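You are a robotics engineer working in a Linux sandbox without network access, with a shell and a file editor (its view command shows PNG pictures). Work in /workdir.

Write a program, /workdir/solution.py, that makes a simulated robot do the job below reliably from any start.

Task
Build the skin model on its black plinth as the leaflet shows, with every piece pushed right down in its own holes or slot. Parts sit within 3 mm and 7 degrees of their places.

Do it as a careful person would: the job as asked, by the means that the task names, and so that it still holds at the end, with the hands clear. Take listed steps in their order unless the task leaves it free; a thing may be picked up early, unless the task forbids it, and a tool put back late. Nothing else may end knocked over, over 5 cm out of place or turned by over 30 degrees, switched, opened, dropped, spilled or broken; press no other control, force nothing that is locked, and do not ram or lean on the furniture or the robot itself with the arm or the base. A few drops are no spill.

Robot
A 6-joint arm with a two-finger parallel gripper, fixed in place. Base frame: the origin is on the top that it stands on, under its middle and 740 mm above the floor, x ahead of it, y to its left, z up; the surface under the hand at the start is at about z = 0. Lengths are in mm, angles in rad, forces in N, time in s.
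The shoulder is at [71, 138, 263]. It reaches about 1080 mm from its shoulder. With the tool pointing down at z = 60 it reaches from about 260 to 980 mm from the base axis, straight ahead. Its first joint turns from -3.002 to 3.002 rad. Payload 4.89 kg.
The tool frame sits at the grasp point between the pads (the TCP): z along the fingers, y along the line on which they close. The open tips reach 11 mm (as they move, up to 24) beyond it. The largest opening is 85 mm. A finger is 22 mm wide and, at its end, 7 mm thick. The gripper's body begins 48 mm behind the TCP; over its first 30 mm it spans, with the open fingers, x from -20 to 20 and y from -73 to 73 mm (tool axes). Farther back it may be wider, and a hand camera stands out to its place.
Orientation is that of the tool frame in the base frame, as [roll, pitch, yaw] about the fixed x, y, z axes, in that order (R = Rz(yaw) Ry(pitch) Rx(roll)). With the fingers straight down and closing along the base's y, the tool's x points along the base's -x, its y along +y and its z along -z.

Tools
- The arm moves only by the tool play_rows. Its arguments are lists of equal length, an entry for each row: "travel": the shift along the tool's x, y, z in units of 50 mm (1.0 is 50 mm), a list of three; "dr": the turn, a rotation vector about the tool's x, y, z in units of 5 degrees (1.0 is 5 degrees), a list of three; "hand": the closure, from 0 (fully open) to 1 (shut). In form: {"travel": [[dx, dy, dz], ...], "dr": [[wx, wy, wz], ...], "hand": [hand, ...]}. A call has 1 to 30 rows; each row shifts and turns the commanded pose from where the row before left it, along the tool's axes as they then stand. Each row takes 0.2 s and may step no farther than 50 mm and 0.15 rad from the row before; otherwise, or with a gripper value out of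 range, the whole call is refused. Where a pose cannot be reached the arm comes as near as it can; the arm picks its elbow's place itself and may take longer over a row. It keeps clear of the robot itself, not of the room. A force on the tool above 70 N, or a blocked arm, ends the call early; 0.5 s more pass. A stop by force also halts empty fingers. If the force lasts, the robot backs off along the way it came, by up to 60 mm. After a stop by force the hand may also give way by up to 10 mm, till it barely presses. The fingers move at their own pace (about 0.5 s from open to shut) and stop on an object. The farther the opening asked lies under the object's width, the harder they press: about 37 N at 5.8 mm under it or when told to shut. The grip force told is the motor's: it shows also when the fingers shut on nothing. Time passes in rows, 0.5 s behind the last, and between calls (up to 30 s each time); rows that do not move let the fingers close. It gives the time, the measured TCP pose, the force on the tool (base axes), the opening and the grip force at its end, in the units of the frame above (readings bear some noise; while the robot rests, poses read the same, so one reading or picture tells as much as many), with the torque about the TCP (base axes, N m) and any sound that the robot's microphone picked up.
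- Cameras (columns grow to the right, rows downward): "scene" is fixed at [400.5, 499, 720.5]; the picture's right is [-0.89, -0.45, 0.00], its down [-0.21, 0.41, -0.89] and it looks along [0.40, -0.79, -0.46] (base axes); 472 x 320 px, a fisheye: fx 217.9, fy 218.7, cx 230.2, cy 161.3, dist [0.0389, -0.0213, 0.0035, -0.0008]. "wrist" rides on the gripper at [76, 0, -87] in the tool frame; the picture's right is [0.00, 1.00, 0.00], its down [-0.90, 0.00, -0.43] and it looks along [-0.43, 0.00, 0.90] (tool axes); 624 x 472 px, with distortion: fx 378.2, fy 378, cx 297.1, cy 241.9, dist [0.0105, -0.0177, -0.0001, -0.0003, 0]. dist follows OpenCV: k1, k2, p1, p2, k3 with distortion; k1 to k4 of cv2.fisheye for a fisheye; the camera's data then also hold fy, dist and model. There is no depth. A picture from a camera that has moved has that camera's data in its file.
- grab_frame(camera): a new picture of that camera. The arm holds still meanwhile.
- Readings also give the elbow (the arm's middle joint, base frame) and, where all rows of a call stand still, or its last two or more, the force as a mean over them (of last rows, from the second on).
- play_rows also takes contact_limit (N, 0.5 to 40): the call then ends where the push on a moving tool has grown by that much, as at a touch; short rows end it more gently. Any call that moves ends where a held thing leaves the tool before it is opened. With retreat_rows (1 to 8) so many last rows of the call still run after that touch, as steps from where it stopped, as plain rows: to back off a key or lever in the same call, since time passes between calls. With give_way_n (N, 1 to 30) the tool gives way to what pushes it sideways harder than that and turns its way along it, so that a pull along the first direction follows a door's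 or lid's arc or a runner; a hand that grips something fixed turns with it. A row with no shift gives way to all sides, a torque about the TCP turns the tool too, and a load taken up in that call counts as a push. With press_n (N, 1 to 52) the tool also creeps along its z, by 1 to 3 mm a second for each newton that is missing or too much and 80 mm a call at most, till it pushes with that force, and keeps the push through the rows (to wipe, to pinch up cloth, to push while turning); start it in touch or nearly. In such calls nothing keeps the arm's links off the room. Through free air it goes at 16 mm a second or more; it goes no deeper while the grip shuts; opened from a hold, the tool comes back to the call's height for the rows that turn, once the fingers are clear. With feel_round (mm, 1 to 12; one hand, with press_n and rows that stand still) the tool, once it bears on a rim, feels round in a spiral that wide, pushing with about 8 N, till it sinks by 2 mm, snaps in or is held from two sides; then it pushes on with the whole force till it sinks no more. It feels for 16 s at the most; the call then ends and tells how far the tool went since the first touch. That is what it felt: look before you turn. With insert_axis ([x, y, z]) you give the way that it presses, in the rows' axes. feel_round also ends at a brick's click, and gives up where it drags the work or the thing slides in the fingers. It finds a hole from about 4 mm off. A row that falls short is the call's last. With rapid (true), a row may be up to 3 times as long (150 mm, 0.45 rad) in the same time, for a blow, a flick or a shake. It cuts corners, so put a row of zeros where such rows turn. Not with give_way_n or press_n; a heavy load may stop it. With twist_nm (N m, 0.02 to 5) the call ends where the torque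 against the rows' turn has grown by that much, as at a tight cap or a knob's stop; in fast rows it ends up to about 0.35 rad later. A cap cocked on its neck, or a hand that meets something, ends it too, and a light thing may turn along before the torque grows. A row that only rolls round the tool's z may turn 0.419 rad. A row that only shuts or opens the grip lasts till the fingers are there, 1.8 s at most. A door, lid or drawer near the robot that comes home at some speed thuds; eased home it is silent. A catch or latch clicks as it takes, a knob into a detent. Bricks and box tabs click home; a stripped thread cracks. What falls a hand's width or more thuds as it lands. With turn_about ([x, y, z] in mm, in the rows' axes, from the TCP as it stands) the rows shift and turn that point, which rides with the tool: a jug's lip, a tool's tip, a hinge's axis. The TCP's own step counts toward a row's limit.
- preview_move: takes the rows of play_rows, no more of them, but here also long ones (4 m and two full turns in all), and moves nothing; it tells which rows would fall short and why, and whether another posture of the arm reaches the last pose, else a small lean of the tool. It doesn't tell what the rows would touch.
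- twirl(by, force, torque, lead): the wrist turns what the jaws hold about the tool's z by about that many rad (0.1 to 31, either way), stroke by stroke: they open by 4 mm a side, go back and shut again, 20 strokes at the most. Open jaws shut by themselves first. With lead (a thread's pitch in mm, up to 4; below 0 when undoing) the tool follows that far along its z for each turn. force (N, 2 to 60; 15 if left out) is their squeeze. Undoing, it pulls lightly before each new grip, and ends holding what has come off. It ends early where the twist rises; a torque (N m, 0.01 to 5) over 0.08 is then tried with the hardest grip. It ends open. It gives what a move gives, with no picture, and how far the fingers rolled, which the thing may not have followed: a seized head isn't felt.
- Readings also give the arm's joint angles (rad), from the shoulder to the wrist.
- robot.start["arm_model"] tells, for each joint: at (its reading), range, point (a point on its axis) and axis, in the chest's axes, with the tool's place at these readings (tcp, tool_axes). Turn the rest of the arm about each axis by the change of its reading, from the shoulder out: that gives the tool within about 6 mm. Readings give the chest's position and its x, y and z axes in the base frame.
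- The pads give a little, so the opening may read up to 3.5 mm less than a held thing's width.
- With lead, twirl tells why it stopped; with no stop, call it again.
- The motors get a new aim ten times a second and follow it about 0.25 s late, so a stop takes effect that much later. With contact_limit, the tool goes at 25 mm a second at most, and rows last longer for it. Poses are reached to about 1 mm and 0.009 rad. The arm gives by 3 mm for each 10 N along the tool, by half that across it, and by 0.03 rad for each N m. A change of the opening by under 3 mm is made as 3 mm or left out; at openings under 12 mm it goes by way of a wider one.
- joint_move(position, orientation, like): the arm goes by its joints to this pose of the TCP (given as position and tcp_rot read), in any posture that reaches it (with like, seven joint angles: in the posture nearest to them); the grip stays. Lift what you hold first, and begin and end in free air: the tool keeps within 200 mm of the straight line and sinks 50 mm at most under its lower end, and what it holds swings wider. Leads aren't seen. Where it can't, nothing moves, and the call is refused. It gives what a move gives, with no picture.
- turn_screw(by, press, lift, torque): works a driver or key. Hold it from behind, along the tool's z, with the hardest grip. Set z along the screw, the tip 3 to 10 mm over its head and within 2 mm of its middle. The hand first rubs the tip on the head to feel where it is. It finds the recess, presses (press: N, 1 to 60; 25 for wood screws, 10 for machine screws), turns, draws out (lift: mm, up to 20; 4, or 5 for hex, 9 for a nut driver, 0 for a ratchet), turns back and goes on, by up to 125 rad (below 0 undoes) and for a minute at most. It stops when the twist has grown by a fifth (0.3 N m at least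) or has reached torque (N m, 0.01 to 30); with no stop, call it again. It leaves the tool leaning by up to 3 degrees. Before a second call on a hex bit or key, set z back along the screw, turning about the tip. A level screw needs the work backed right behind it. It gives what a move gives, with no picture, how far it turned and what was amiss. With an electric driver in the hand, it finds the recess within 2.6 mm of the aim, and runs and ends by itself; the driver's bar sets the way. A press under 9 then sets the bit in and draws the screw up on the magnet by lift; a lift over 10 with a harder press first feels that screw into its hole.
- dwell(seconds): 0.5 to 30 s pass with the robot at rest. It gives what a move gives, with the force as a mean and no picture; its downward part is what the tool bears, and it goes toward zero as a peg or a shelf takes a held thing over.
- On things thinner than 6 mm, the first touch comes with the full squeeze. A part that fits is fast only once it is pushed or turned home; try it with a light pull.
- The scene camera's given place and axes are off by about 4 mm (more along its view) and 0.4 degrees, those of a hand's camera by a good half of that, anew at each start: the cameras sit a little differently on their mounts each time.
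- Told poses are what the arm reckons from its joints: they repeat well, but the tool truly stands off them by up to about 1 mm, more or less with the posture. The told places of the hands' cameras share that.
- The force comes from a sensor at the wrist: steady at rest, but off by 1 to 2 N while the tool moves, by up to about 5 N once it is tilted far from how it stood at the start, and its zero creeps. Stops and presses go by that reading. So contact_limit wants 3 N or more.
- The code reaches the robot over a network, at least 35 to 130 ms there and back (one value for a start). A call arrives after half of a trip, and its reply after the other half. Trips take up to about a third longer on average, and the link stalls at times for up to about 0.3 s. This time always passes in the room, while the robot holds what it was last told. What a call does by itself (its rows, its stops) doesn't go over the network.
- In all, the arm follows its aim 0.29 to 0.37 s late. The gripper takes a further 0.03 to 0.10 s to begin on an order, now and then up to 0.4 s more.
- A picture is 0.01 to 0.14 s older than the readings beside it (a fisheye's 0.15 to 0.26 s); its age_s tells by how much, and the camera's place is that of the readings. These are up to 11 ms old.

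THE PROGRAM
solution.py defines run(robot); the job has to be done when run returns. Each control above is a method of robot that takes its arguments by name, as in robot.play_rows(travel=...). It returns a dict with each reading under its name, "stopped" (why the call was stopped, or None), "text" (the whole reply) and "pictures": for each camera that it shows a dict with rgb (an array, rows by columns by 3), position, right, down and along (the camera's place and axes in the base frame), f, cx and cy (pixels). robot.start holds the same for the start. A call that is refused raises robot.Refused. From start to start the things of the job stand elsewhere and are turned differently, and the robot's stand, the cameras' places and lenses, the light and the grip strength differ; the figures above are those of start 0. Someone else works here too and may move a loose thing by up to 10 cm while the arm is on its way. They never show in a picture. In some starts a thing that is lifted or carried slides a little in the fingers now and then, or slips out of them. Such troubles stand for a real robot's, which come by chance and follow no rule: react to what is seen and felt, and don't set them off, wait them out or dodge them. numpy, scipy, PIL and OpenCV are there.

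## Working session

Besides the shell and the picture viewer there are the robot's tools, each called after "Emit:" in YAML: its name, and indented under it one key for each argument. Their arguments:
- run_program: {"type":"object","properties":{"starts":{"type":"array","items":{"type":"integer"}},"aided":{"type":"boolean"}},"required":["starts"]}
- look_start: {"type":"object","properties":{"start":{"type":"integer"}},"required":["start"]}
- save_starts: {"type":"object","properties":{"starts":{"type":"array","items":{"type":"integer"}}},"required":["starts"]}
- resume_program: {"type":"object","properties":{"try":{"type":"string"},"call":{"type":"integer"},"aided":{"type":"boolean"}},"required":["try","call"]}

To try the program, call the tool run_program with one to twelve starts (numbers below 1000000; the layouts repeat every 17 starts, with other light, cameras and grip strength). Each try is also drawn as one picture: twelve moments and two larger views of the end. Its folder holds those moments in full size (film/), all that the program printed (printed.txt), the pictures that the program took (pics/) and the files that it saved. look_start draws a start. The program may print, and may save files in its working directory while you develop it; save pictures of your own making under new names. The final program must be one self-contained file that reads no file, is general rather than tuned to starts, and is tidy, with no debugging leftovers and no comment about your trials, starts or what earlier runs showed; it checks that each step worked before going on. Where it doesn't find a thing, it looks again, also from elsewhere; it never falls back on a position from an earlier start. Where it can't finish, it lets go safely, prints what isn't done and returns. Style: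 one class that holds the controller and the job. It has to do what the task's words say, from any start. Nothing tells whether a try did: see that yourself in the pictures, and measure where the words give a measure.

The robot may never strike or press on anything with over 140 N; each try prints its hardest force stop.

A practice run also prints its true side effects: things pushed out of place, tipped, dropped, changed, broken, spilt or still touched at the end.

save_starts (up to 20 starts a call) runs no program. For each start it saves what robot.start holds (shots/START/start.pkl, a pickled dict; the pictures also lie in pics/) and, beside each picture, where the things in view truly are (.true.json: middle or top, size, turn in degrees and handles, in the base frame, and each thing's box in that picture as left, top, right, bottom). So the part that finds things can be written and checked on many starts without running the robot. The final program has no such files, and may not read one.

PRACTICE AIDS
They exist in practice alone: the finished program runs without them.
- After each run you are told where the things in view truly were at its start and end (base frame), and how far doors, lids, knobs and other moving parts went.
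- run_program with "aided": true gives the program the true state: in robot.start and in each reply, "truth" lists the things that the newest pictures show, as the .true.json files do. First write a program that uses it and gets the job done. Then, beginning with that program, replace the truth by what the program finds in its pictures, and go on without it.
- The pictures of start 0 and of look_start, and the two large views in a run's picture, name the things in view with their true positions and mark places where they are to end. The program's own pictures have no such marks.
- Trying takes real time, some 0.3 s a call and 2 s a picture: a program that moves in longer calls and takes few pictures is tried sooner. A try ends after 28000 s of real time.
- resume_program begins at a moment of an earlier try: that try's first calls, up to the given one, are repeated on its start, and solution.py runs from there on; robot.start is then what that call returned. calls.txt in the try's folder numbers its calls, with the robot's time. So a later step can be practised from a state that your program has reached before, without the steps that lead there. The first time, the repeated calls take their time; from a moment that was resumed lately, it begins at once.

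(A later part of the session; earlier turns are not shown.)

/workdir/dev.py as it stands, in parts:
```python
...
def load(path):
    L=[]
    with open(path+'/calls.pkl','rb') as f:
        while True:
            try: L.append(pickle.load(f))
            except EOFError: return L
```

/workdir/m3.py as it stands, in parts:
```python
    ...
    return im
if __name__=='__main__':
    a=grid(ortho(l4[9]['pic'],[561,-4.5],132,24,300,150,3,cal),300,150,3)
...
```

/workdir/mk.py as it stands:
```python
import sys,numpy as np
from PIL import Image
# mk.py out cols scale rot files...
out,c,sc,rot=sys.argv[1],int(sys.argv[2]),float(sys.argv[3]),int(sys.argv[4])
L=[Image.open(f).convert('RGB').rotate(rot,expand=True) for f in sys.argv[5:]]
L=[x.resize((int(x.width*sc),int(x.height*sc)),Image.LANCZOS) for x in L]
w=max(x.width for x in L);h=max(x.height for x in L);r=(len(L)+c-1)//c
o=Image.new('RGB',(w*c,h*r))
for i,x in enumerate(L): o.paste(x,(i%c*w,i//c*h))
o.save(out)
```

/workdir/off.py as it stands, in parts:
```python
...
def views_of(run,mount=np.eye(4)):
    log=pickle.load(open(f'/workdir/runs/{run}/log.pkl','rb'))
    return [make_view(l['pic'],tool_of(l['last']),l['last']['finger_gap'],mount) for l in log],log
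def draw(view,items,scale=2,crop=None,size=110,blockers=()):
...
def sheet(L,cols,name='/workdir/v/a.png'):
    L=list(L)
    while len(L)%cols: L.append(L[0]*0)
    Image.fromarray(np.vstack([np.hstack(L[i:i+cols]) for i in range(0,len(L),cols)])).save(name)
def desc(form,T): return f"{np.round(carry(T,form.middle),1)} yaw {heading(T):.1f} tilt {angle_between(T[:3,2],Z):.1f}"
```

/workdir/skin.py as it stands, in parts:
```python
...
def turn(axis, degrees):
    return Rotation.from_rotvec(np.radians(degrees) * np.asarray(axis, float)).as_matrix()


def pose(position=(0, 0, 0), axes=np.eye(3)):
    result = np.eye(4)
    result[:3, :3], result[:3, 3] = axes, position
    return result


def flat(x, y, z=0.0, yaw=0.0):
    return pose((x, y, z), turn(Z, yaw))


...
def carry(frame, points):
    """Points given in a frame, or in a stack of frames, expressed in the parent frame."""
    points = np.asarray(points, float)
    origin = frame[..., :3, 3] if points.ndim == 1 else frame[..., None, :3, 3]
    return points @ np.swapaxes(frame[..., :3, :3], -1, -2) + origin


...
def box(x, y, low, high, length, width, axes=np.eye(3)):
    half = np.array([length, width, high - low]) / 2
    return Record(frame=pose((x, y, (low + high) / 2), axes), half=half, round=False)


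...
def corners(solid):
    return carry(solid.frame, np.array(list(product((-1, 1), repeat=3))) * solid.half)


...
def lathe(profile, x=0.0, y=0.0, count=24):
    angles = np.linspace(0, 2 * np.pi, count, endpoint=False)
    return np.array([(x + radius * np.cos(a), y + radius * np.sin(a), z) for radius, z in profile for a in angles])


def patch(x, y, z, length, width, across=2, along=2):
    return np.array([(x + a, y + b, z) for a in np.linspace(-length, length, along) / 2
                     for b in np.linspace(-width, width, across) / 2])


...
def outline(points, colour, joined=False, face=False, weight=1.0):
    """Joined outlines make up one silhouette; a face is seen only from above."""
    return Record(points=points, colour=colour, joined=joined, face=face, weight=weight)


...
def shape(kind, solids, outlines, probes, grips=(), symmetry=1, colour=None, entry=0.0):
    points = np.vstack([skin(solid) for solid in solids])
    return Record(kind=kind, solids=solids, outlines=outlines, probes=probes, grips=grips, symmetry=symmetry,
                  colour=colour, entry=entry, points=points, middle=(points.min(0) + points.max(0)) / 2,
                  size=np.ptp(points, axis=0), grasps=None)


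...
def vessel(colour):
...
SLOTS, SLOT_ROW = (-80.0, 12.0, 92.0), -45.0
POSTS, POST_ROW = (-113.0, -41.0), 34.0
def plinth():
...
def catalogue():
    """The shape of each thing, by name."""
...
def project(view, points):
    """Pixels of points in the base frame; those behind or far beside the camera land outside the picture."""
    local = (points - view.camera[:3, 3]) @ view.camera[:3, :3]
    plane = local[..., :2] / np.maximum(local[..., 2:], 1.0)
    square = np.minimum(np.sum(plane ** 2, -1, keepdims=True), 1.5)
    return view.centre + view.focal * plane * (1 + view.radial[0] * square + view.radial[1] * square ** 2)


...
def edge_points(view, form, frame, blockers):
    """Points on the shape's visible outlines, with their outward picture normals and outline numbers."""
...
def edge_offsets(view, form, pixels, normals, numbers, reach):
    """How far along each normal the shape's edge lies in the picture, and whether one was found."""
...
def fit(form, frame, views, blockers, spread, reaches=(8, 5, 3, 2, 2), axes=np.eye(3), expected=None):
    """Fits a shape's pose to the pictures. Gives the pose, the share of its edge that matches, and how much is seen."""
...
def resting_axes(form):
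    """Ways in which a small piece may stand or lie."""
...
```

```bash
cd /workdir; ls runs/003_start3/pics runs/005_start3 runs/008_start1; python3 -c "
import json
for s in (0,8):
  T=json.load(open(f'shots/{s}/pics/000_scene.true.json'))
  print(s)
  for t in (T if isinstance(T,list) else T.get('things',T)): print({k:v for k,v in t.items() if k!='box'})
" | cut -c1-230
```

```text
runs/003_start3/pics:
000_scene.json
000_scene.png
000_wrist.json
000_wrist.png
005_wrist.json
005_wrist.png
007_wrist.json
007_wrist.png
009_wrist.json
009_wrist.png
012_wrist.json
012_wrist.png
014_wrist.json
014_wrist.png
016_wrist.json
016_wrist.png
018_wrist.json
018_wrist.png
021_wrist.json
021_wrist.png

runs/005_start3:
calls.txt
film
film.png
log.pkl
pics
printed.txt
solution.py

runs/008_start1:
calls.txt
film
film.png
log.pkl
pics
printed.txt
solution.py
0
{'name': 'skin model plinth', 'centre': [616.0, 31.0, 50.0], 'size': [280.0, 125.0, 99.0], 'yaw': -48.0, 'tilt': 0, 'foot_top_z': [0.0, 99.0]}
{'name': 'fat layer', 'centre': [301.0, -179.0, 19.0], 'size': [250.0, 56.0, 30.0], 'yaw': 45.0, 'tilt': 0, 'foot_top_z': [4.0, 34.0]}
{'name': 'dermis layer', 'centre': [359.0, -238.0, 24.0], 'size': [175.0, 56.0, 40.0], 'yaw': 45.0, 'tilt': 0, 'foot_top_z': [4.0, 44.0]}
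{'name': 'epidermis layer', 'centre': [418.0, -297.0, 11.0], 'size': [95.0, 56.0, 14.0], 'yaw': 45.0, 'tilt': 0, 'foot_top_z': [4.0, 18.0]}
{'name': 'model artery', 'centre': [780.0, 288.0, 19.0], 'size': [15.0, 54.0, 29.0], 'yaw': -14.0, 'tilt': 0, 'foot_top_z': [4.0, 33.0]}
{'name': 'model vein', 'centre': [859.0, 248.0, 17.0], 'size': [15.0, 54.0, 29.0], 'yaw': -52.0, 'tilt': 9, 'foot_top_z': [-2.0, 35.0]}
{'name': 'model sweat gland', 'centre': [821.0, 104.0, 23.0], 'size': [17.0, 17.0, 38.0], 'yaw': -175.0, 'tilt': 0, 'foot_top_z': [4.0, 42.0]}
{'name': 'model mole', 'centre': [749.0, 88.0, 17.0], 'size': [17.0, 17.0, 25.0], 'yaw': 66.0, 'tilt': 0, 'foot_top_z': [4.0, 29.0]}
{'name': 'model oil gland', 'centre': [834.0, 188.0, 24.0], 'size': [17.0, 17.0, 36.0], 'yaw': -90.0, 'tilt': 0, 'foot_top_z': [6.0, 42.0]}
{'name': 'model nerve ending', 'centre': [718.0, 295.0, 20.0], 'size': [17.0, 17.0, 39.0], 'yaw': 41.0, 'tilt': 0, 'foot_top_z': [0.0, 39.0]}
{'name': 'model hair', 'centre': [668.0, 181.0, 57.0], 'size': [9.0, 9.0, 106.0], 'yaw': 45.0, 'tilt': 0, 'foot_top_z': [4.0, 110.0]}
{'name': 'model hair', 'centre': [693.0, 205.0, 57.0], 'size': [9.0, 9.0, 106.0], 'yaw': 45.0, 'tilt': 0, 'foot_top_z': [4.0, 110.0]}
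{'name': 'model hair', 'centre': [718.0, 230.0, 57.0], 'size': [9.0, 9.0, 106.0], 'yaw': 45.0, 'tilt': 0, 'foot_top_z': [4.0, 110.0]}
{'name': 'epidermis name tab', 'centre': [745.0, 196.0, 22.0], 'size': [46.0, 6.0, 36.0], 'yaw': 45.0, 'tilt': 0, 'foot_top_z': [4.0, 40.0]}
{'name': 'dermis name tab', 'centre': [790.0, 242.0, 22.0], 'size': [46.0, 6.0, 36.0], 'yaw': 45.0, 'tilt': 0, 'foot_top_z': [4.0, 40.0]}
{'name': 'fat name tab', 'centre': [699.0, 150.0, 22.0], 'size': [46.0, 6.0, 36.0], 'yaw': 45.0, 'tilt': 0, 'foot_top_z': [4.0, 40.0]}
8
{'name': 'skin model plinth', 'centre': [531.0, 72.0, 50.0], 'size': [280.0, 125.0, 99.0], 'yaw': -54.0, 'tilt': 0, 'foot_top_z': [0.0, 99.0]}
{'name': 'fat layer', 'centre': [240.0, -89.0, 19.0], 'size': [250.0, 56.0, 30.0], 'yaw': 47.0, 'tilt': 0, 'foot_top_z': [4.0, 34.0]}
{'name': 'dermis layer', 'centre': [301.0, -145.0, 24.0], 'size': [175.0, 56.0, 40.0], 'yaw': 47.0, 'tilt': 0, 'foot_top_z': [4.0, 44.0]}
{'name': 'epidermis layer', 'centre': [361.0, -202.0, 11.0], 'size': [95.0, 56.0, 14.0], 'yaw': 47.0, 'tilt': 0, 'foot_top_z': [4.0, 18.0]}
{'name': 'model artery', 'centre': [875.0, 304.0, 15.0], 'size': [15.0, 54.0, 29.0], 'yaw': -13.0, 'tilt': 0, 'foot_top_z': [0.0, 29.0]}
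{'name': 'model vein', 'centre': [725.0, 373.0, 17.0], 'size': [15.0, 54.0, 29.0], 'yaw': 142.0, 'tilt': 7, 'foot_top_z': [-1.0, 35.0]}
{'name': 'model sweat gland', 'centre': [733.0, 178.0, 23.0], 'size': [17.0, 17.0, 38.0], 'yaw': -171.0, 'tilt': 0, 'foot_top_z': [4.0, 42.0]}
{'name': 'model oil gland', 'centre': [724.0, 294.0, 20.0], 'size': [17.0, 17.0, 36.0], 'yaw': 132.0, 'tilt': 34, 'foot_top_z': [1.0, 40.0]}
{'name': 'model nerve ending', 'centre': [674.0, 337.0, 24.0], 'size': [17.0, 17.0, 39.0], 'yaw': 58.0, 'tilt': 0, 'foot_top_z': [4.0, 43.0]}
{'name': 'model hair', 'centre': [597.0, 251.0, 57.0], 'size': [9.0, 9.0, 106.0], 'yaw': 45.0, 'tilt': 0, 'foot_top_z': [4.0, 110.0]}
{'name': 'model hair', 'centre': [622.0, 276.0, 57.0], 'size': [9.0, 9.0, 106.0], 'yaw': 45.0, 'tilt': 0, 'foot_top_z': [4.0, 110.0]}
{'name': 'model hair', 'centre': [647.0, 301.0, 57.0], 'size': [9.0, 9.0, 106.0], 'yaw': 45.0, 'tilt': 0, 'foot_top_z': [4.0, 110.0]}
{'name': 'epidermis name tab', 'centre': [674.0, 267.0, 22.0], 'size': [46.0, 6.0, 36.0], 'yaw': 45.0, 'tilt': 0, 'foot_top_z': [4.0, 40.0]}
{'name': 'dermis name tab', 'centre': [718.0, 315.0, 22.0], 'size': [46.0, 6.0, 36.0], 'yaw': 45.0, 'tilt': 12, 'foot_top_z': [4.0, 40.0]}
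{'name': 'fat name tab', 'centre': [628.0, 221.0, 22.0], 'size': [46.0, 6.0, 36.0], 'yaw': 45.0, 'tilt': 0, 'foot_top_z': [4.0, 40.0]}
{'name': 'skin model leaflet', 'centre': [373.0, 342.0, 133.0], 'size': [420.0, 193.0, 265.0], 'yaw': 55.0, 'tilt': 0, 'foot_top_z': [0.0, 265.0]}
```

View /workdir/v/a.png

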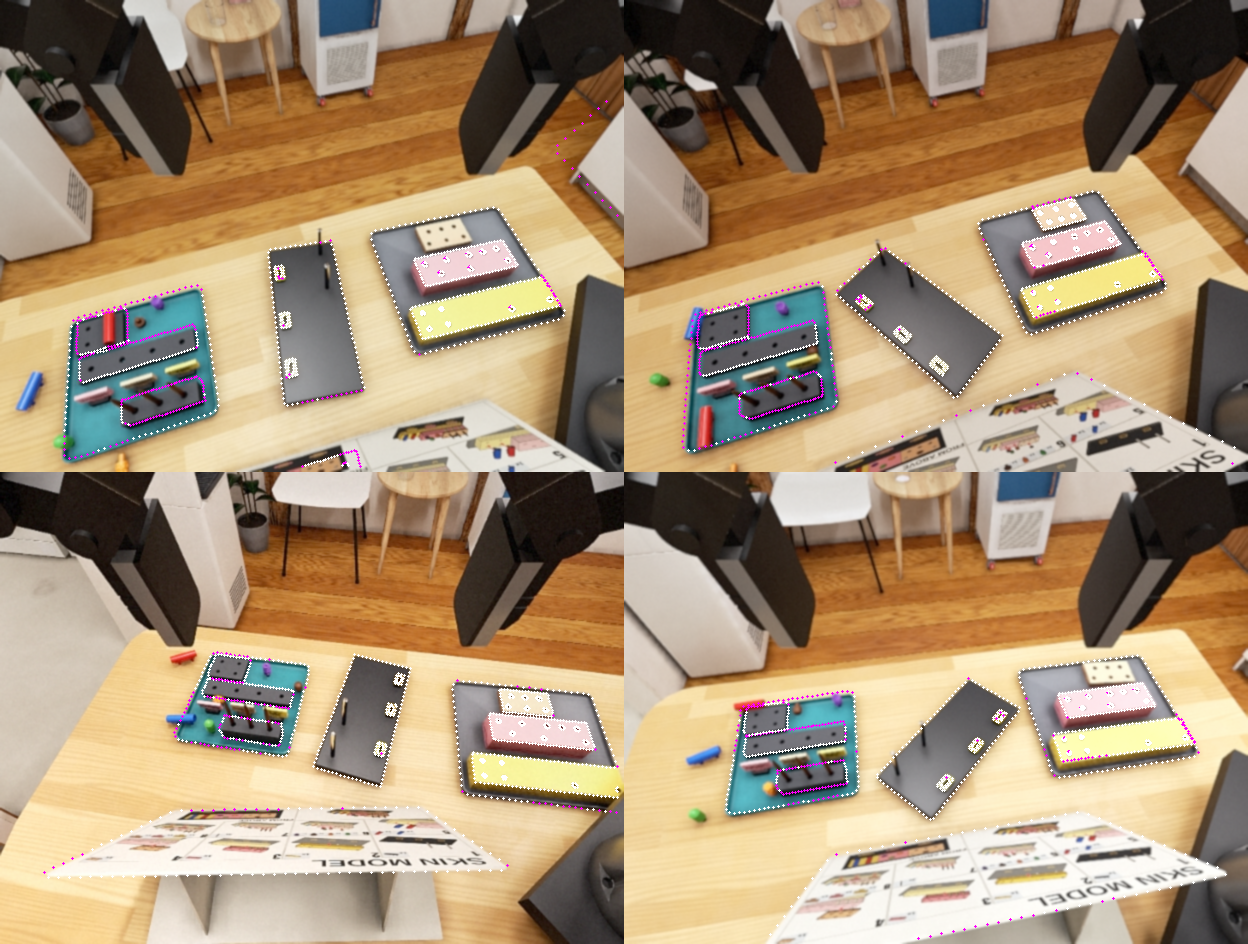

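```bash
cd /workdir; ls runs/005_start3/pics | grep png | tr '\n' ' '; python3 mk.py v/b.png 2 1.3 180 runs/003_start3/pics/0{05,07,09,12}_wrist.png; python3 - <<E
import pickle
L=pickle.load(open('/workdir/runs/005_start3/log.pkl','rb'))
print([(i,l['tag']) for i,l in enumerate(L)])
L=pickle.load(open('/workdir/runs/004_start3/log.pkl','rb'))
print([(i,l['tag']) for i,l in enumerate(L)])
E
ls v
```

```text
000_scene.png 000_wrist.png 005_wrist.png 008_wrist.png 010_wrist.png 013_wrist.png 015_wrist.png 018_wrist.png 022_wrist.png 024_wrist.png 027_wrist.png 029_wrist.png 031_wrist.png 034_wrist.png 036_wrist.png 040_wrist.png 042_wrist.png 045_wrist.png 047_wrist.png 050_wrist.png 052_wrist.png 056_wrist.png 060_wrist.png 062_wrist.png 066_wrist.png 070_wrist.png 072_wrist.png 074_wrist.png 076_wrist.png 079_wrist.png 081_wrist.png [(0, 'layers'), (1, 'layers'), (2, 'layers'), (3, 'epi'), (4, 'layers'), (5, 'layers'), (6, 'posts'), (7, 'posts'), (8, 'posts'), (9, 'slot'), (10, 'slot'), (11, 'slot'), (12, 'slot'), (13, 'mole'), (14, 'sweat'), (15, 'nerve'), (16, 'vein'), (17, 'vein'), (18, 'artery'), (19, 'oil'), (20, 'tabs'), (21, 'hairs'), (22, 'tabs'), (23, 'hand'), (24, 'hand'), (25, 'hand'), (26, 'hand'), (27, 'hand'), (28, 'hand')]
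[(0, 'layers'), (1, 'layers'), (2, 'layers'), (3, 'fat'), (4, 'dermis'), (5, 'epi'), (6, 'layers'), (7, 'layers'), (8, 'layers'), (9, 'pl'), (10, 'pl'), (11, 'pl'), (12, 'pl'), (13, 'pl'), (14, 'tray'), (15, 'tray'), (16, 'tray'), (17, 'tray'), (18, 'tray'), (19, 'tray')]
a.png
b.png
s.png
w0.png
w1.png
```

View /workdir/v/b.png

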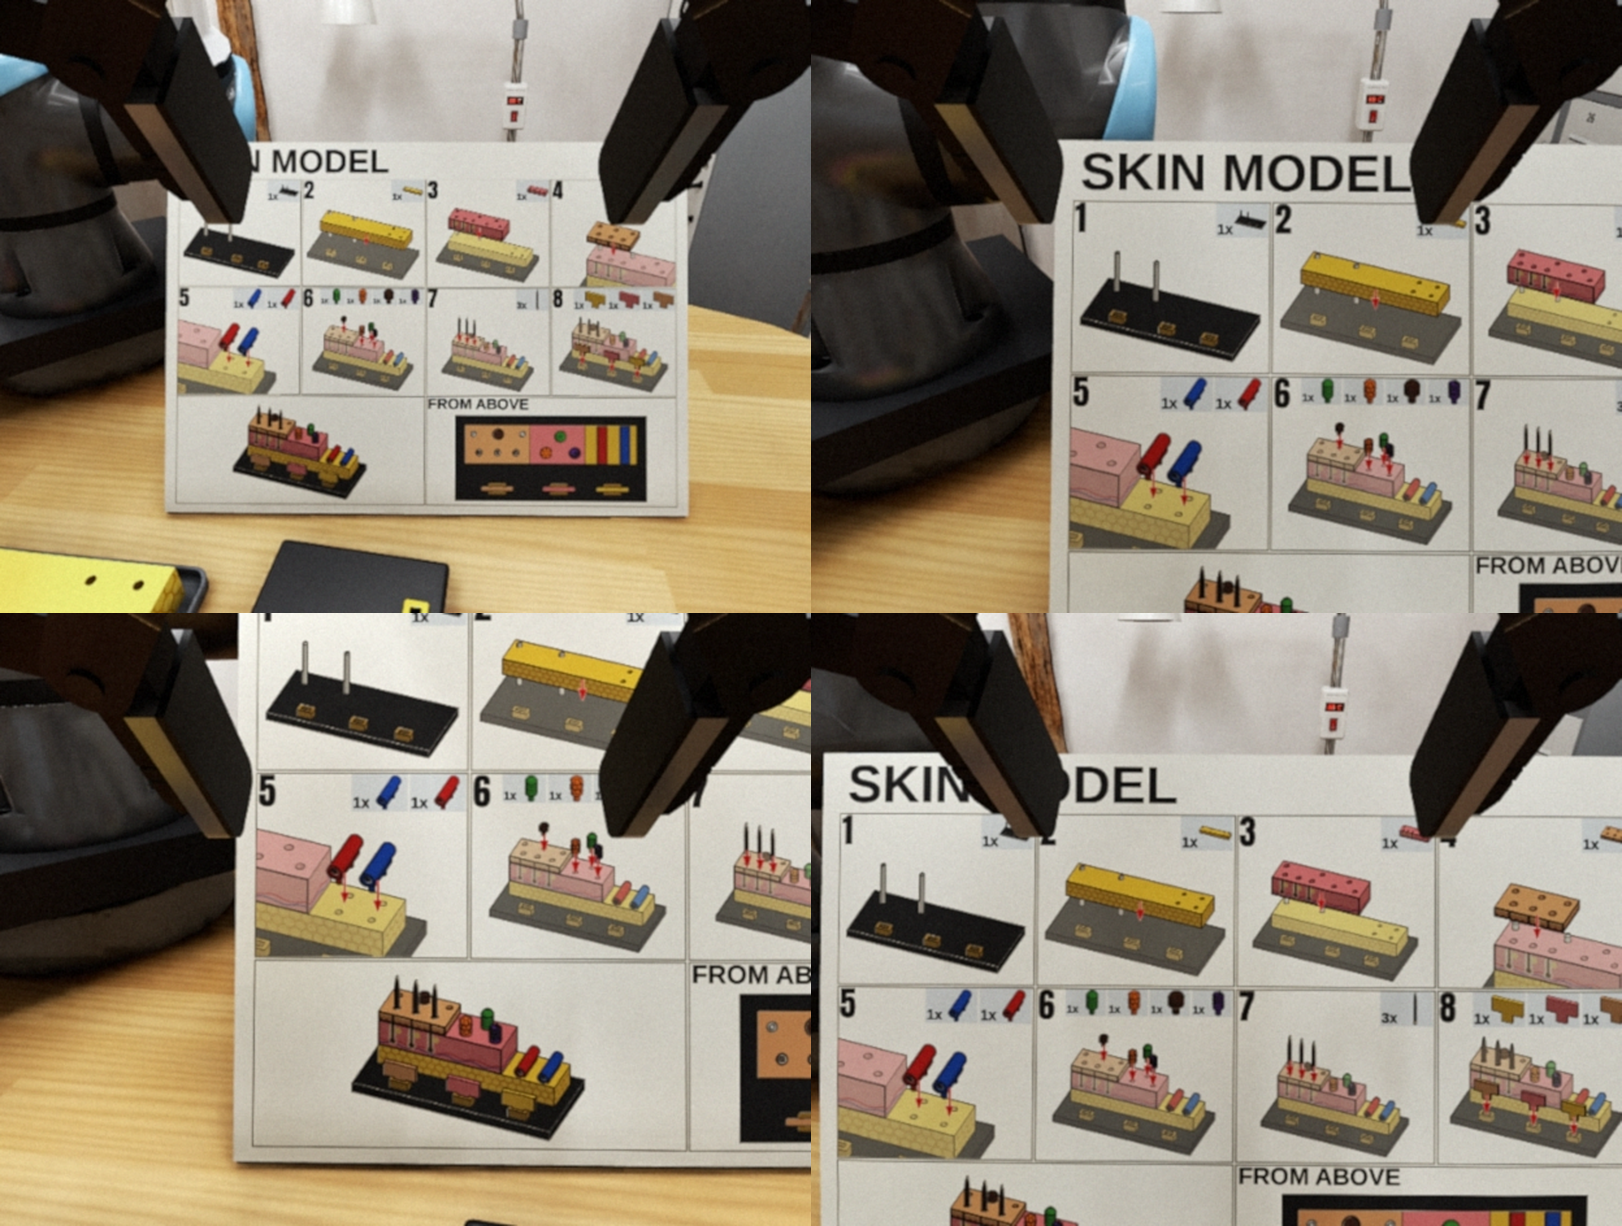

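```bash
cd /workdir; cat > t2.py <<'E'
from off import *
import json
C=catalogue(); c=np.load('cal3.npy'); print(c)
mount=pose(c[:3],Rotation.from_rotvec(c[3:6]).as_matrix()) if abs(c[:3]).max()>0.1 else pose(c[3:6],Rotation.from_rotvec(c[:3]).as_matrix())
V,log=views_of('005_start3',mount); V4,_=views_of('004_start3',mount)
T=json.load(open('shots/3/pics/000_scene.true.json')); T=T if isinstance(T,list) else T['things']
T+=json.load(open('shots/3/pics/000_wrist.true.json'))
seen={}
for l in log:
    for t in l['truth'] or []: seen[t['name']+str(np.round(t['centre'][0]/20))]=t
for t in T: seen[t['name']+str(np.round(t['centre'][0]/20))]=t
for t in seen.values(): print(t['name'],t['centre'],t['yaw'],t['tilt'],t['size'])
ims=[draw(V[i],[],2,None) for i in (13,14,15,16,17,18,19,20,21,22,6,9)]
sheet([cv2.resize(x,None,fx=.45,fy=.45,interpolation=cv2.INTER_AREA) for x in ims],3)
E
python3 t2.py
```

```text
[ 0.5   0.92  2.01 -0.   -0.   -0.  ]Traceback (most recent call last):
  File "/workdir/t2.py", line 11, in <module>
    for t in T: seen[t['name']+str(np.round(t['centre'][0]/20))]=t
                     ~^^^^^^^^
TypeError: string indices must be integers, not 'str'
```

View /workdir/v/a.png

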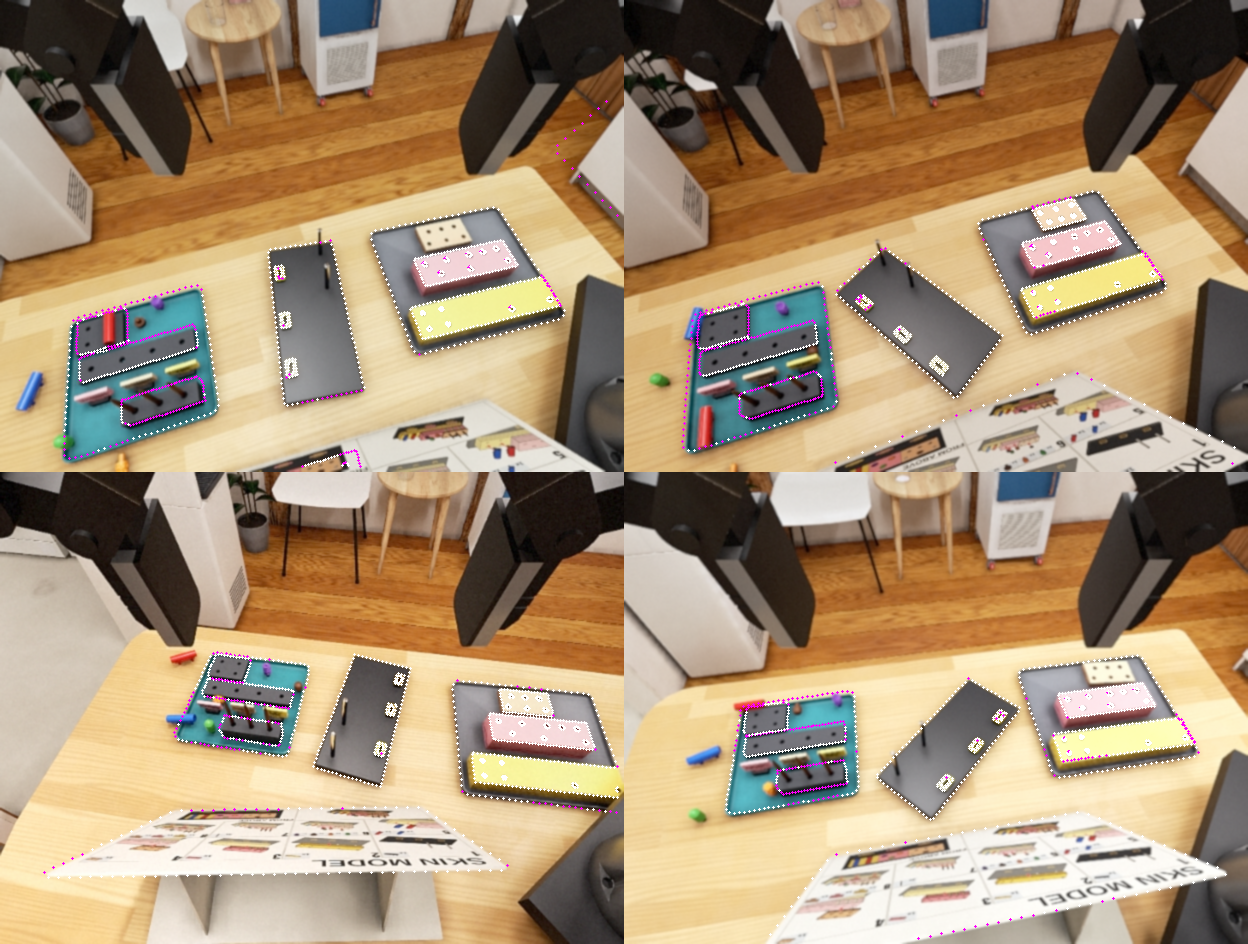

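```bash
cd /workdir; cat >> off.py <<'E'
import json
def truth_of(s):
    out=[]
    for c in ('scene','wrist'):
        T=json.load(open(f'/workdir/shots/{s}/pics/000_{c}.true.json'))
        T=T if isinstance(T,list) else T['things']
        out+=[t for t in T if not any(o['name']==t['name'] and np.allclose(o['centre'],t['centre'],atol=3) for o in out)]
    return out
E
cat > t2.py <<'E'
from off import *
C=catalogue(); c=np.load('cal3.npy')
mount=pose(c[:3],Rotation.from_rotvec(c[3:6]).as_matrix())
V,log=views_of('005_start3',mount); V4,_=views_of('004_start3',mount)
T=truth_of(3)
for l in log:
    T+=[t for t in l['truth'] or [] if not any(o['name']==t['name'] and np.allclose(o['centre'],t['centre'],atol=3) for o in T)]
for t in T: print(t['name'],t['centre'],t['yaw'],t['tilt'],t['size'])
ims=[]
for n,tn,vs in (('mole','model mole',[13]),('sweat gland','model sweat gland',[14]),('nerve ending','model nerve ending',[15]),('oil gland','model oil gland',[19]),('vein','model vein',[16,17]),('artery','model artery',[18]),('fat tab','fat name tab',[20,22]),('first hair','model hair',[21])):
    t=[t for t in T if t['name']==tn][0]; f=C[n]; best=None
    W=[V[i] for i in vs]+V4[14:20]
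    for R in resting_axes(f)+[np.eye(3),turn(Z,t['yaw'])]:
        r=fit(f,pose(np.array(t['centre'])-R@f.middle,R),W,[],(5,5,5,20,20,20))
        if best is None or r.match>best.match: best=r
    print(n,desc(f,best.pose),round(best.match,2),np.round(best.matches,2))
    for i in vs: ims.append(draw(V[i],[(f,best.pose)],3,carry(best.pose,f.middle),130))
sheet(ims,4)
E
python3 t2.py
```

```text
skin model plinth [561.0, -4.0, 50.0] 132.0 0 [280.0, 125.0, 99.0]
fat layer [342.0, -121.0, 19.0] 46.0 0 [250.0, 56.0, 30.0]
dermis layer [402.0, -178.0, 24.0] 46.0 0 [175.0, 56.0, 40.0]
epidermis layer [502.0, -186.0, 11.0] 35.0 0 [95.0, 56.0, 14.0]
model artery [805.0, 325.0, 6.0] -166.0 81 [15.0, 54.0, 29.0]
model vein [883.0, 287.0, 15.0] -119.0 0 [15.0, 54.0, 29.0]
model sweat gland [820.0, 103.0, 23.0] -32.0 0 [17.0, 17.0, 38.0]
model mole [766.0, 81.0, 17.0] 119.0 0 [17.0, 17.0, 25.0]
model oil gland [822.0, 183.0, 24.0] 147.0 0 [17.0, 17.0, 36.0]
model hair [662.0, 184.0, 57.0] 44.0 0 [9.0, 9.0, 106.0]
model hair [687.0, 208.0, 57.0] 44.0 0 [9.0, 9.0, 106.0]
model hair [712.0, 233.0, 57.0] 44.0 0 [9.0, 9.0, 106.0]
epidermis name tab [739.0, 198.0, 22.0] 44.0 0 [46.0, 6.0, 36.0]
dermis name tab [785.0, 243.0, 22.0] 44.0 0 [46.0, 6.0, 36.0]
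fat name tab [692.0, 153.0, 22.0] 44.0 0 [46.0, 6.0, 36.0]
skin model leaflet [390.0, 218.0, 133.0] 51.0 0 [420.0, 193.0, 265.0]
mole [766.7  80.3  18. ] yaw -3.7 tilt 2.0 0.83 [0.55 0.99 0.95 0.95 0.75 0.98 0.97]
sweat gland [820.8 101.9  23.3] yaw -43.3 tilt 0.6 0.75 [0.59 0.86 0.9  0.81 0.72 0.78 0.82]Traceback (most recent call last):
  File "/workdir/t2.py", line 11, in <module>
    t=[t for t in T if t['name']==tn][0]; f=C[n]; best=None
      ~~~~~~~~~~~~~~~~~~~~~~~~~~~~~~~^^^
IndexError: list index out of range
```

View /workdir/v/a.png

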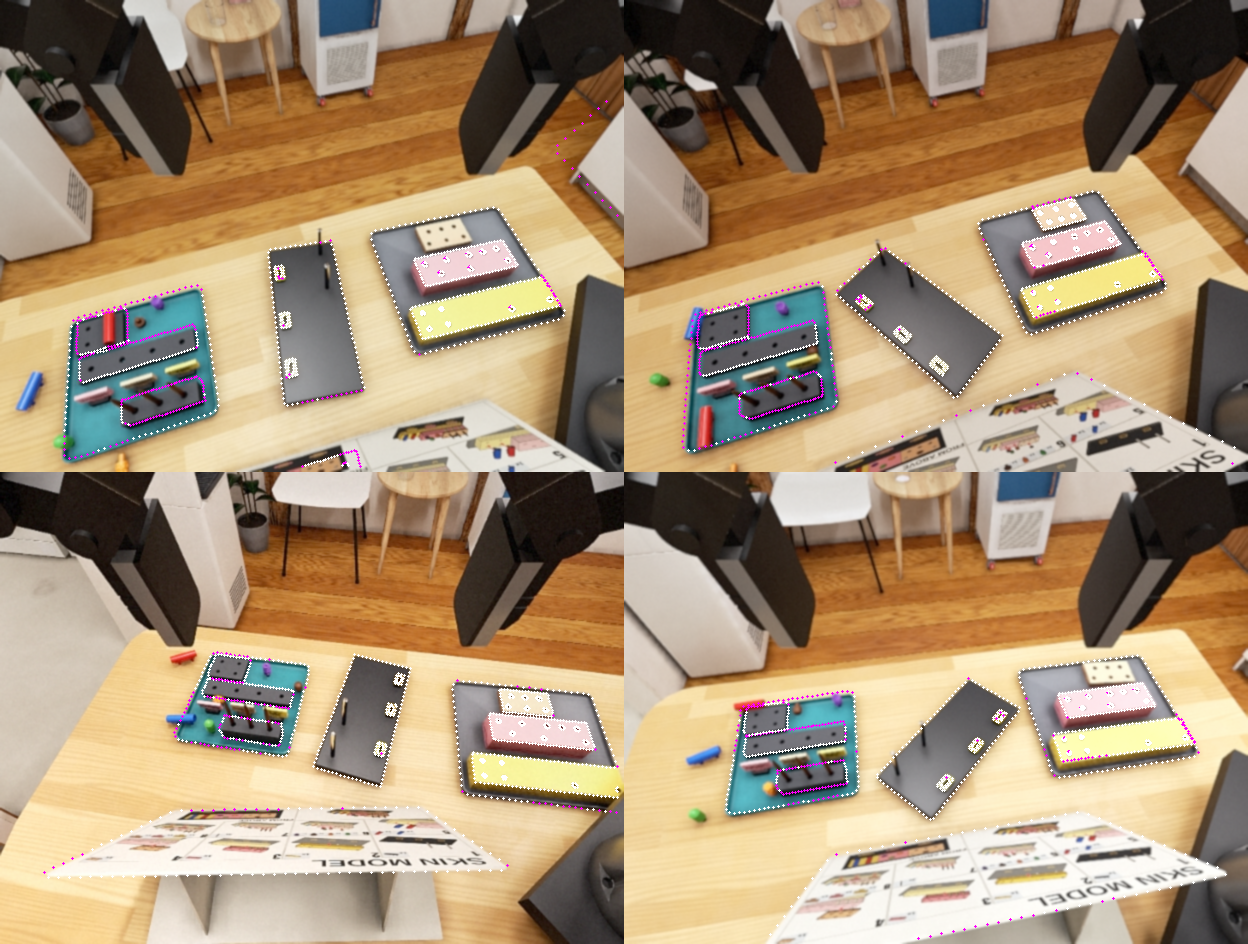

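```bash
cd /workdir; rm v/a.png; sed -i "s/for t in T: print.*//; s/    t=\[t for t in T if t\['name'\]==tn\]\[0\];/    t=([t for t in T if t['name']==tn]+[dict(centre=spot(C[n],V4[14:20],(750,250),250)[0][1][:3,3],yaw=0)])[0];/" t2.py; python3 t2.py
```

```text
mole [766.7  80.3  18. ] yaw -3.7 tilt 2.0 0.83 [0.55 0.99 0.95 0.95 0.75 0.98 0.97]
sweat gland [820.8 101.9  23.3] yaw -43.3 tilt 0.6 0.75 [0.59 0.86 0.9  0.81 0.72 0.78 0.82]
nerve ending [921.7 228.4  23.1] yaw 98.0 tilt 4.3 0.66 [0.48 0.9  0.76 0.74 0.78 0.82 0.43]
oil gland [822.4 181.8  27. ] yaw -2.3 tilt 2.0 0.77 [0.55 0.98 0.75 0.97 0.73 0.98 0.74]
vein [885.5 288.   15.5] yaw 60.9 tilt 16.3 0.77 [0.49 0.91 0.76 0.8  0.85 0.91 0.78 0.8 ]
artery [806.1 324.3   7.4] yaw -0.7 tilt 80.6 0.46 [0.26 0.58 0.47 0.6  0.45 0.63 0.44]
fat tab [692.8 152.4  22.7] yaw 43.9 tilt 0.3 0.7 [0.69 0.52 0.79 0.78 0.73 0.54 0.85 0.78]
first hair [662.9 183.4  58.8] yaw -13.3 tilt 0.1 0.7 [0.59 0.74 0.68 0.75 0.71 0.74 0.75]
```

View /workdir/v/a.png

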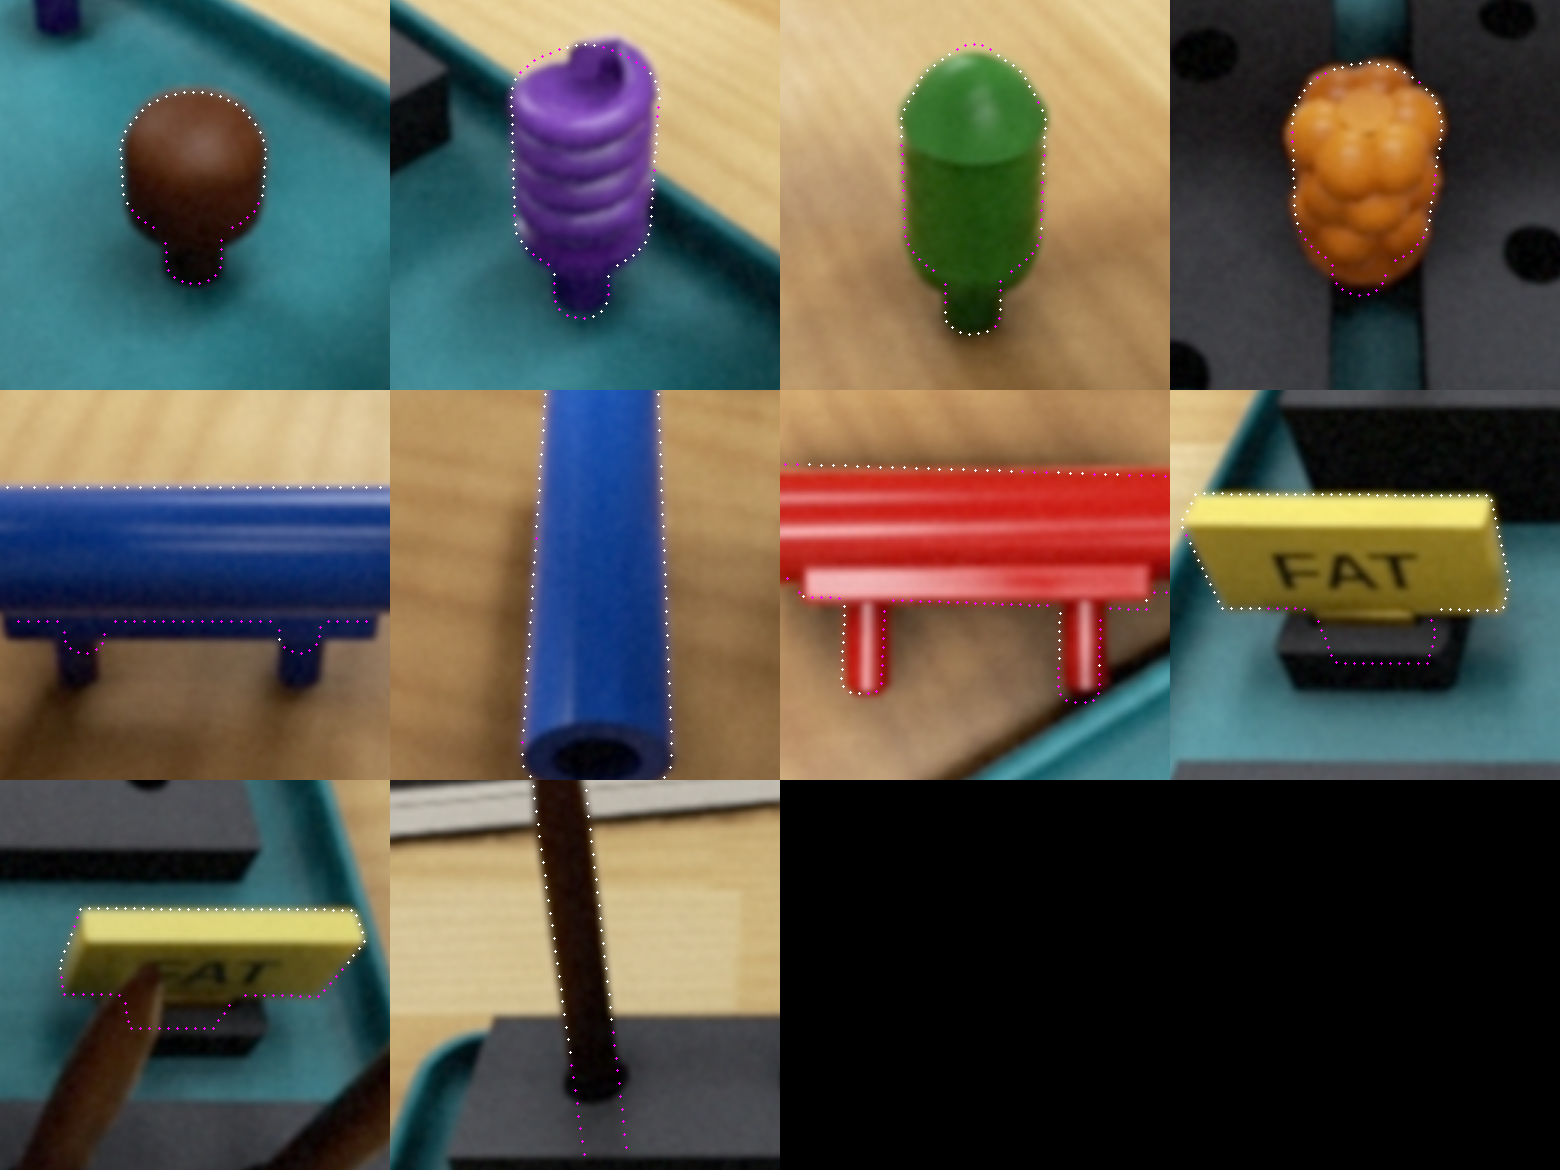

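```bash
cd /workdir; rm -f v/a.png; cat > t3.py <<'E'
from off import *
import skin as S
from scipy.optimize import least_squares
C=catalogue(); c=np.load('cal3.npy')
mount=pose(c[:3],Rotation.from_rotvec(c[3:6]).as_matrix())
V,log=views_of('005_start3',mount); V4,_=views_of('004_start3',mount)
def ves(rw,rl,rt,pr,R,L,zc):
    f=vessel('blue'); lying=turn(X,90)
    f.outlines=[outline(carry(pose((0,0,zc),lying),lathe([(R,-L),(R,L)])),'blue',True),outline(corners(box(0,0,12,rt,rw,rl)),'blue',True)]+[outline(lathe([(pr-.6,0),(pr,1),(pr,12)],0,y),'blue',True) for y in (-14,14)]
    return f
f=ves(12,44,16,2.5,7.5,27,21.5)
W=[V[16],V[17]]+V4[14:20]
r=fit(f,flat(883.5,286.5,0,61),W,[],(3,3,.5,.1,.1,5)); print(desc(f,r.pose),r.match,np.round(r.matches,2))
ims=[draw(V[i],[(f,r.pose)],3,carry(r.pose,f.middle),190) for i in (16,17)]
for o in f.outlines: o.colour='red'
R=turn(Z,14)@turn(Y,81)
best=None
for R in resting_axes(f):
    r=fit(f,pose(np.array([805.5,324.5,6.5])-R@f.middle,R),[V[18]]+V4[14:20],[],(3,3,3,10,10,10))
    if best is None or r.match>best.match: best=r
r=best
print(desc(f,r.pose),r.match,np.round(r.matches,2))
ims+=[draw(V[18],[(f,r.pose)],3,carry(r.pose,f.middle),190)]
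f=C['plinth']; W=V[6:13]+V4[9:14]
r=fit(f,flat(561,-4,0,132),W,[],(3,3,.5,.1,.1,5)); print(desc(f,r.pose),r.match,np.round(r.matches,2))
f2=plinth(); f2.outlines+=[outline(lathe([(3.8,14),(3.8,97),(2.5,99)],x,34),'light') for x in POSTS]
ims+=[draw(V[6],[(f2,r.pose)],3,carry(r.pose,[-113,34,90]),190),draw(V[7],[(f2,r.pose)],3,carry(r.pose,[-41,34,40]),190),draw(V[9],[(f2,r.pose)],3,carry(r.pose,[-80,-45,20]),190)]
sheet(ims,3)
E
python3 t3.py
```

```text
[884.6 286.4  15.3] yaw 61.0 tilt 0.0 0.7417034602502289 [0.53 0.92 0.93 0.68 0.75 0.73 0.82 0.7 ]
[806.3 324.1   7.9] yaw -8.9 tilt 84.5 0.652067590362595 [0.61 0.76 0.53 0.72 0.65 0.71 0.58]
[561.7  -4.6  53.2] yaw 132.3 tilt 0.2 0.6208702846758631 [0.41 0.54 0.6  0.76 0.63 0.63 0.06 0.85 0.43 0.85 0.86 0.85]
```

View /workdir/v/a.png

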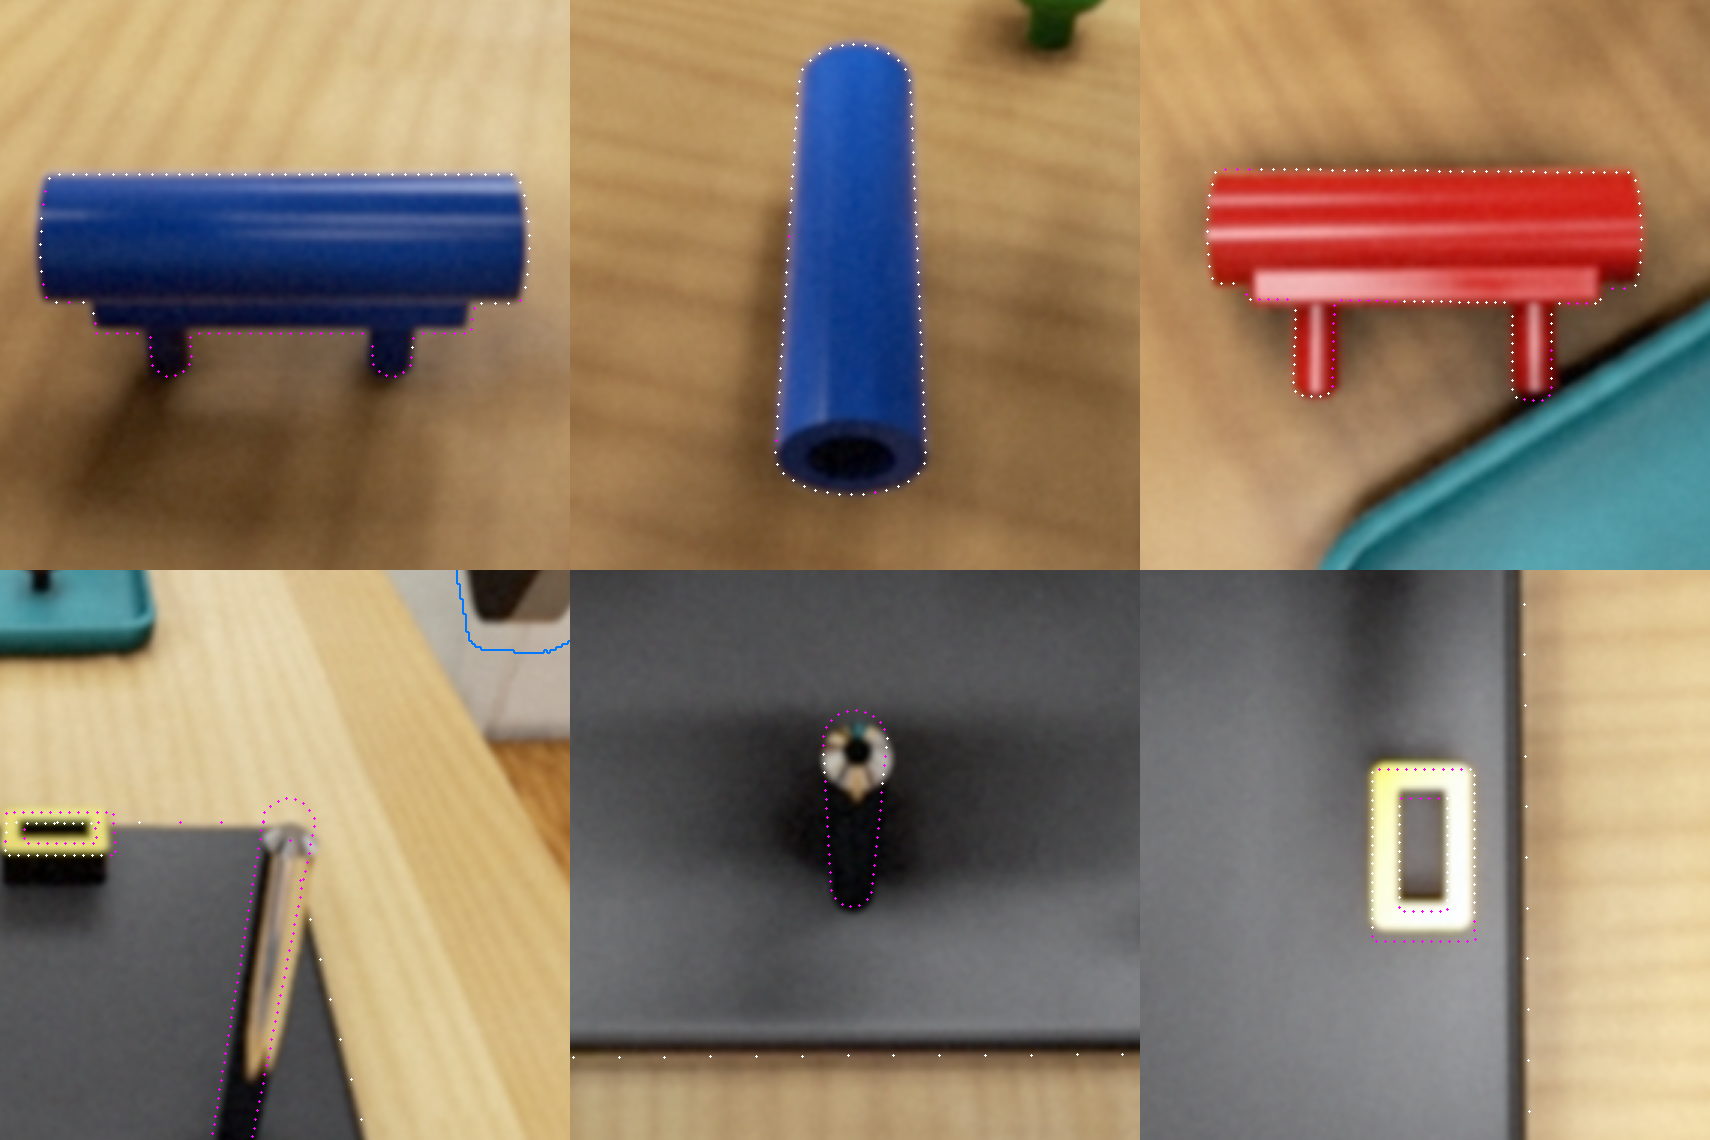

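```bash
cd /workdir; rm -f v/a.png; cat > t4.py <<'E'
from off import *
from scipy.optimize import least_squares
C=catalogue(); c=np.load('cal3.npy')
mount=pose(c[:3],Rotation.from_rotvec(c[3:6]).as_matrix())
V,log=views_of('005_start3',mount); V4,_=views_of('004_start3',mount)
W=V[6:13]+V4[9:14]
def dimfit(make,p,T,W,free,reaches=(6,4,3,2,2,2)):
    p=np.array(p,float)
    for reach in reaches:
        A=[];b=[]
        f=make(p)
        for v in W:
            P,n,k=edge_points(v,f,T,[])
            if len(P)<6: continue
            uv=project(v,P); off,ok=edge_offsets(v,f,uv,n,k,reach)
            J=np.zeros((len(P),len(p)))
            for j in range(len(p)):
                q=p.copy(); q[j]+=0.2; g=make(q)
                for num in set(k):
                    s=k==num
                    h=[(project(v,carry(T,x.outlines[num].points))@n[s].T).argmax(0) for x in (f,)][0]
                    # support point displacement
                    d=carry(T,g.outlines[num].points)-carry(T,f.outlines[num].points)
                    pts=carry(T,f.outlines[num].points)
                    sup=project(v,pts)@n[s].T; w=np.exp(np.clip((sup-sup.max(0))/1.0,-50,0))/(np.linalg.norm(pts[:,None]-P[s],axis=2)+.1); w/=w.sum(0)
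                    J[s,j]=np.sum((project(v,P[s]+w.T@d)-uv[s])*n[s],1)/0.2
            w=np.sqrt(ok/(1+(off/(0.3*reach))**2))
            A.append(J*w[:,None]); b.append(off*w)
        A=np.vstack(A+[np.eye(len(p))*0.3]); b=np.concatenate(b+[np.zeros(len(p))])
        s=np.linalg.lstsq(A,b,rcond=None)[0]; p+=s
    return p,np.sqrt(np.mean(b**2)),np.sqrt(np.diag(np.linalg.inv(A.T@A)))*.3
if __name__=='__main__':
  T=flat(561.7,-4.6,0,132.3)
  def slab(p): return shape('x',[box(0,0,0,1,1,1)],[outline(carry(flat(p[0],p[1],0,p[2]),corners(box(0,0,p[3],p[4],p[5],p[6]))),'shade')],[])
  print('slab',*dimfit(slab,[0,0,0,1,15,280,125],T,W,None))
  for x in SLOTS:
    def sl(p): return shape('x',[box(0,0,0,1,1,1)],[outline(patch(p[0],p[1],p[2],p[3],p[4]),'light',face=True),outline(patch(p[0],p[1],p[2],p[5],p[6]),'shade',face=True)],[])
    print('slot',*dimfit(sl,[x,-45,27,26.6,16,17.5,7.5],T,W,None))
  f=plinth(); f.outlines=[outline(lathe([(3.8,16),(3.8,95),(2.0,99)],x,34),'light') for x in POSTS]
  ims=[draw(v,[(f,T)],3,carry(T,[x,34,95]),70) for v in W for x in POSTS if np.all((project(v,carry(T,[x,34,95]))>20)&(project(v,carry(T,[x,34,95]))<[600,450]))]
  sheet(ims,7)
E
python3 t4.py
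```

```text
slab [ -0.68   0.13  -0.02  -3.67  16.33 278.81 124.04] 0.26608756083475305 [0.02 0.01 0.01 0.08 0.04 0.05 0.03]
slot [-78.68 -44.9   30.02  25.66  15.93  17.07   6.81] 0.2763234752101606 [0.01 0.02 0.04 0.03 0.03 0.05 0.04]
slot [ 11.5  -44.81  30.21  25.71  15.67  16.97   7.11] 0.3075217132908937 [0.01 0.01 0.02 0.03 0.02 0.04 0.03]
slot [ 89.56 -44.91  30.27  25.94  16.17  16.76   6.55] 0.29972532664390683 [0.02 0.01 0.03 0.03 0.03 0.05 0.03]
```

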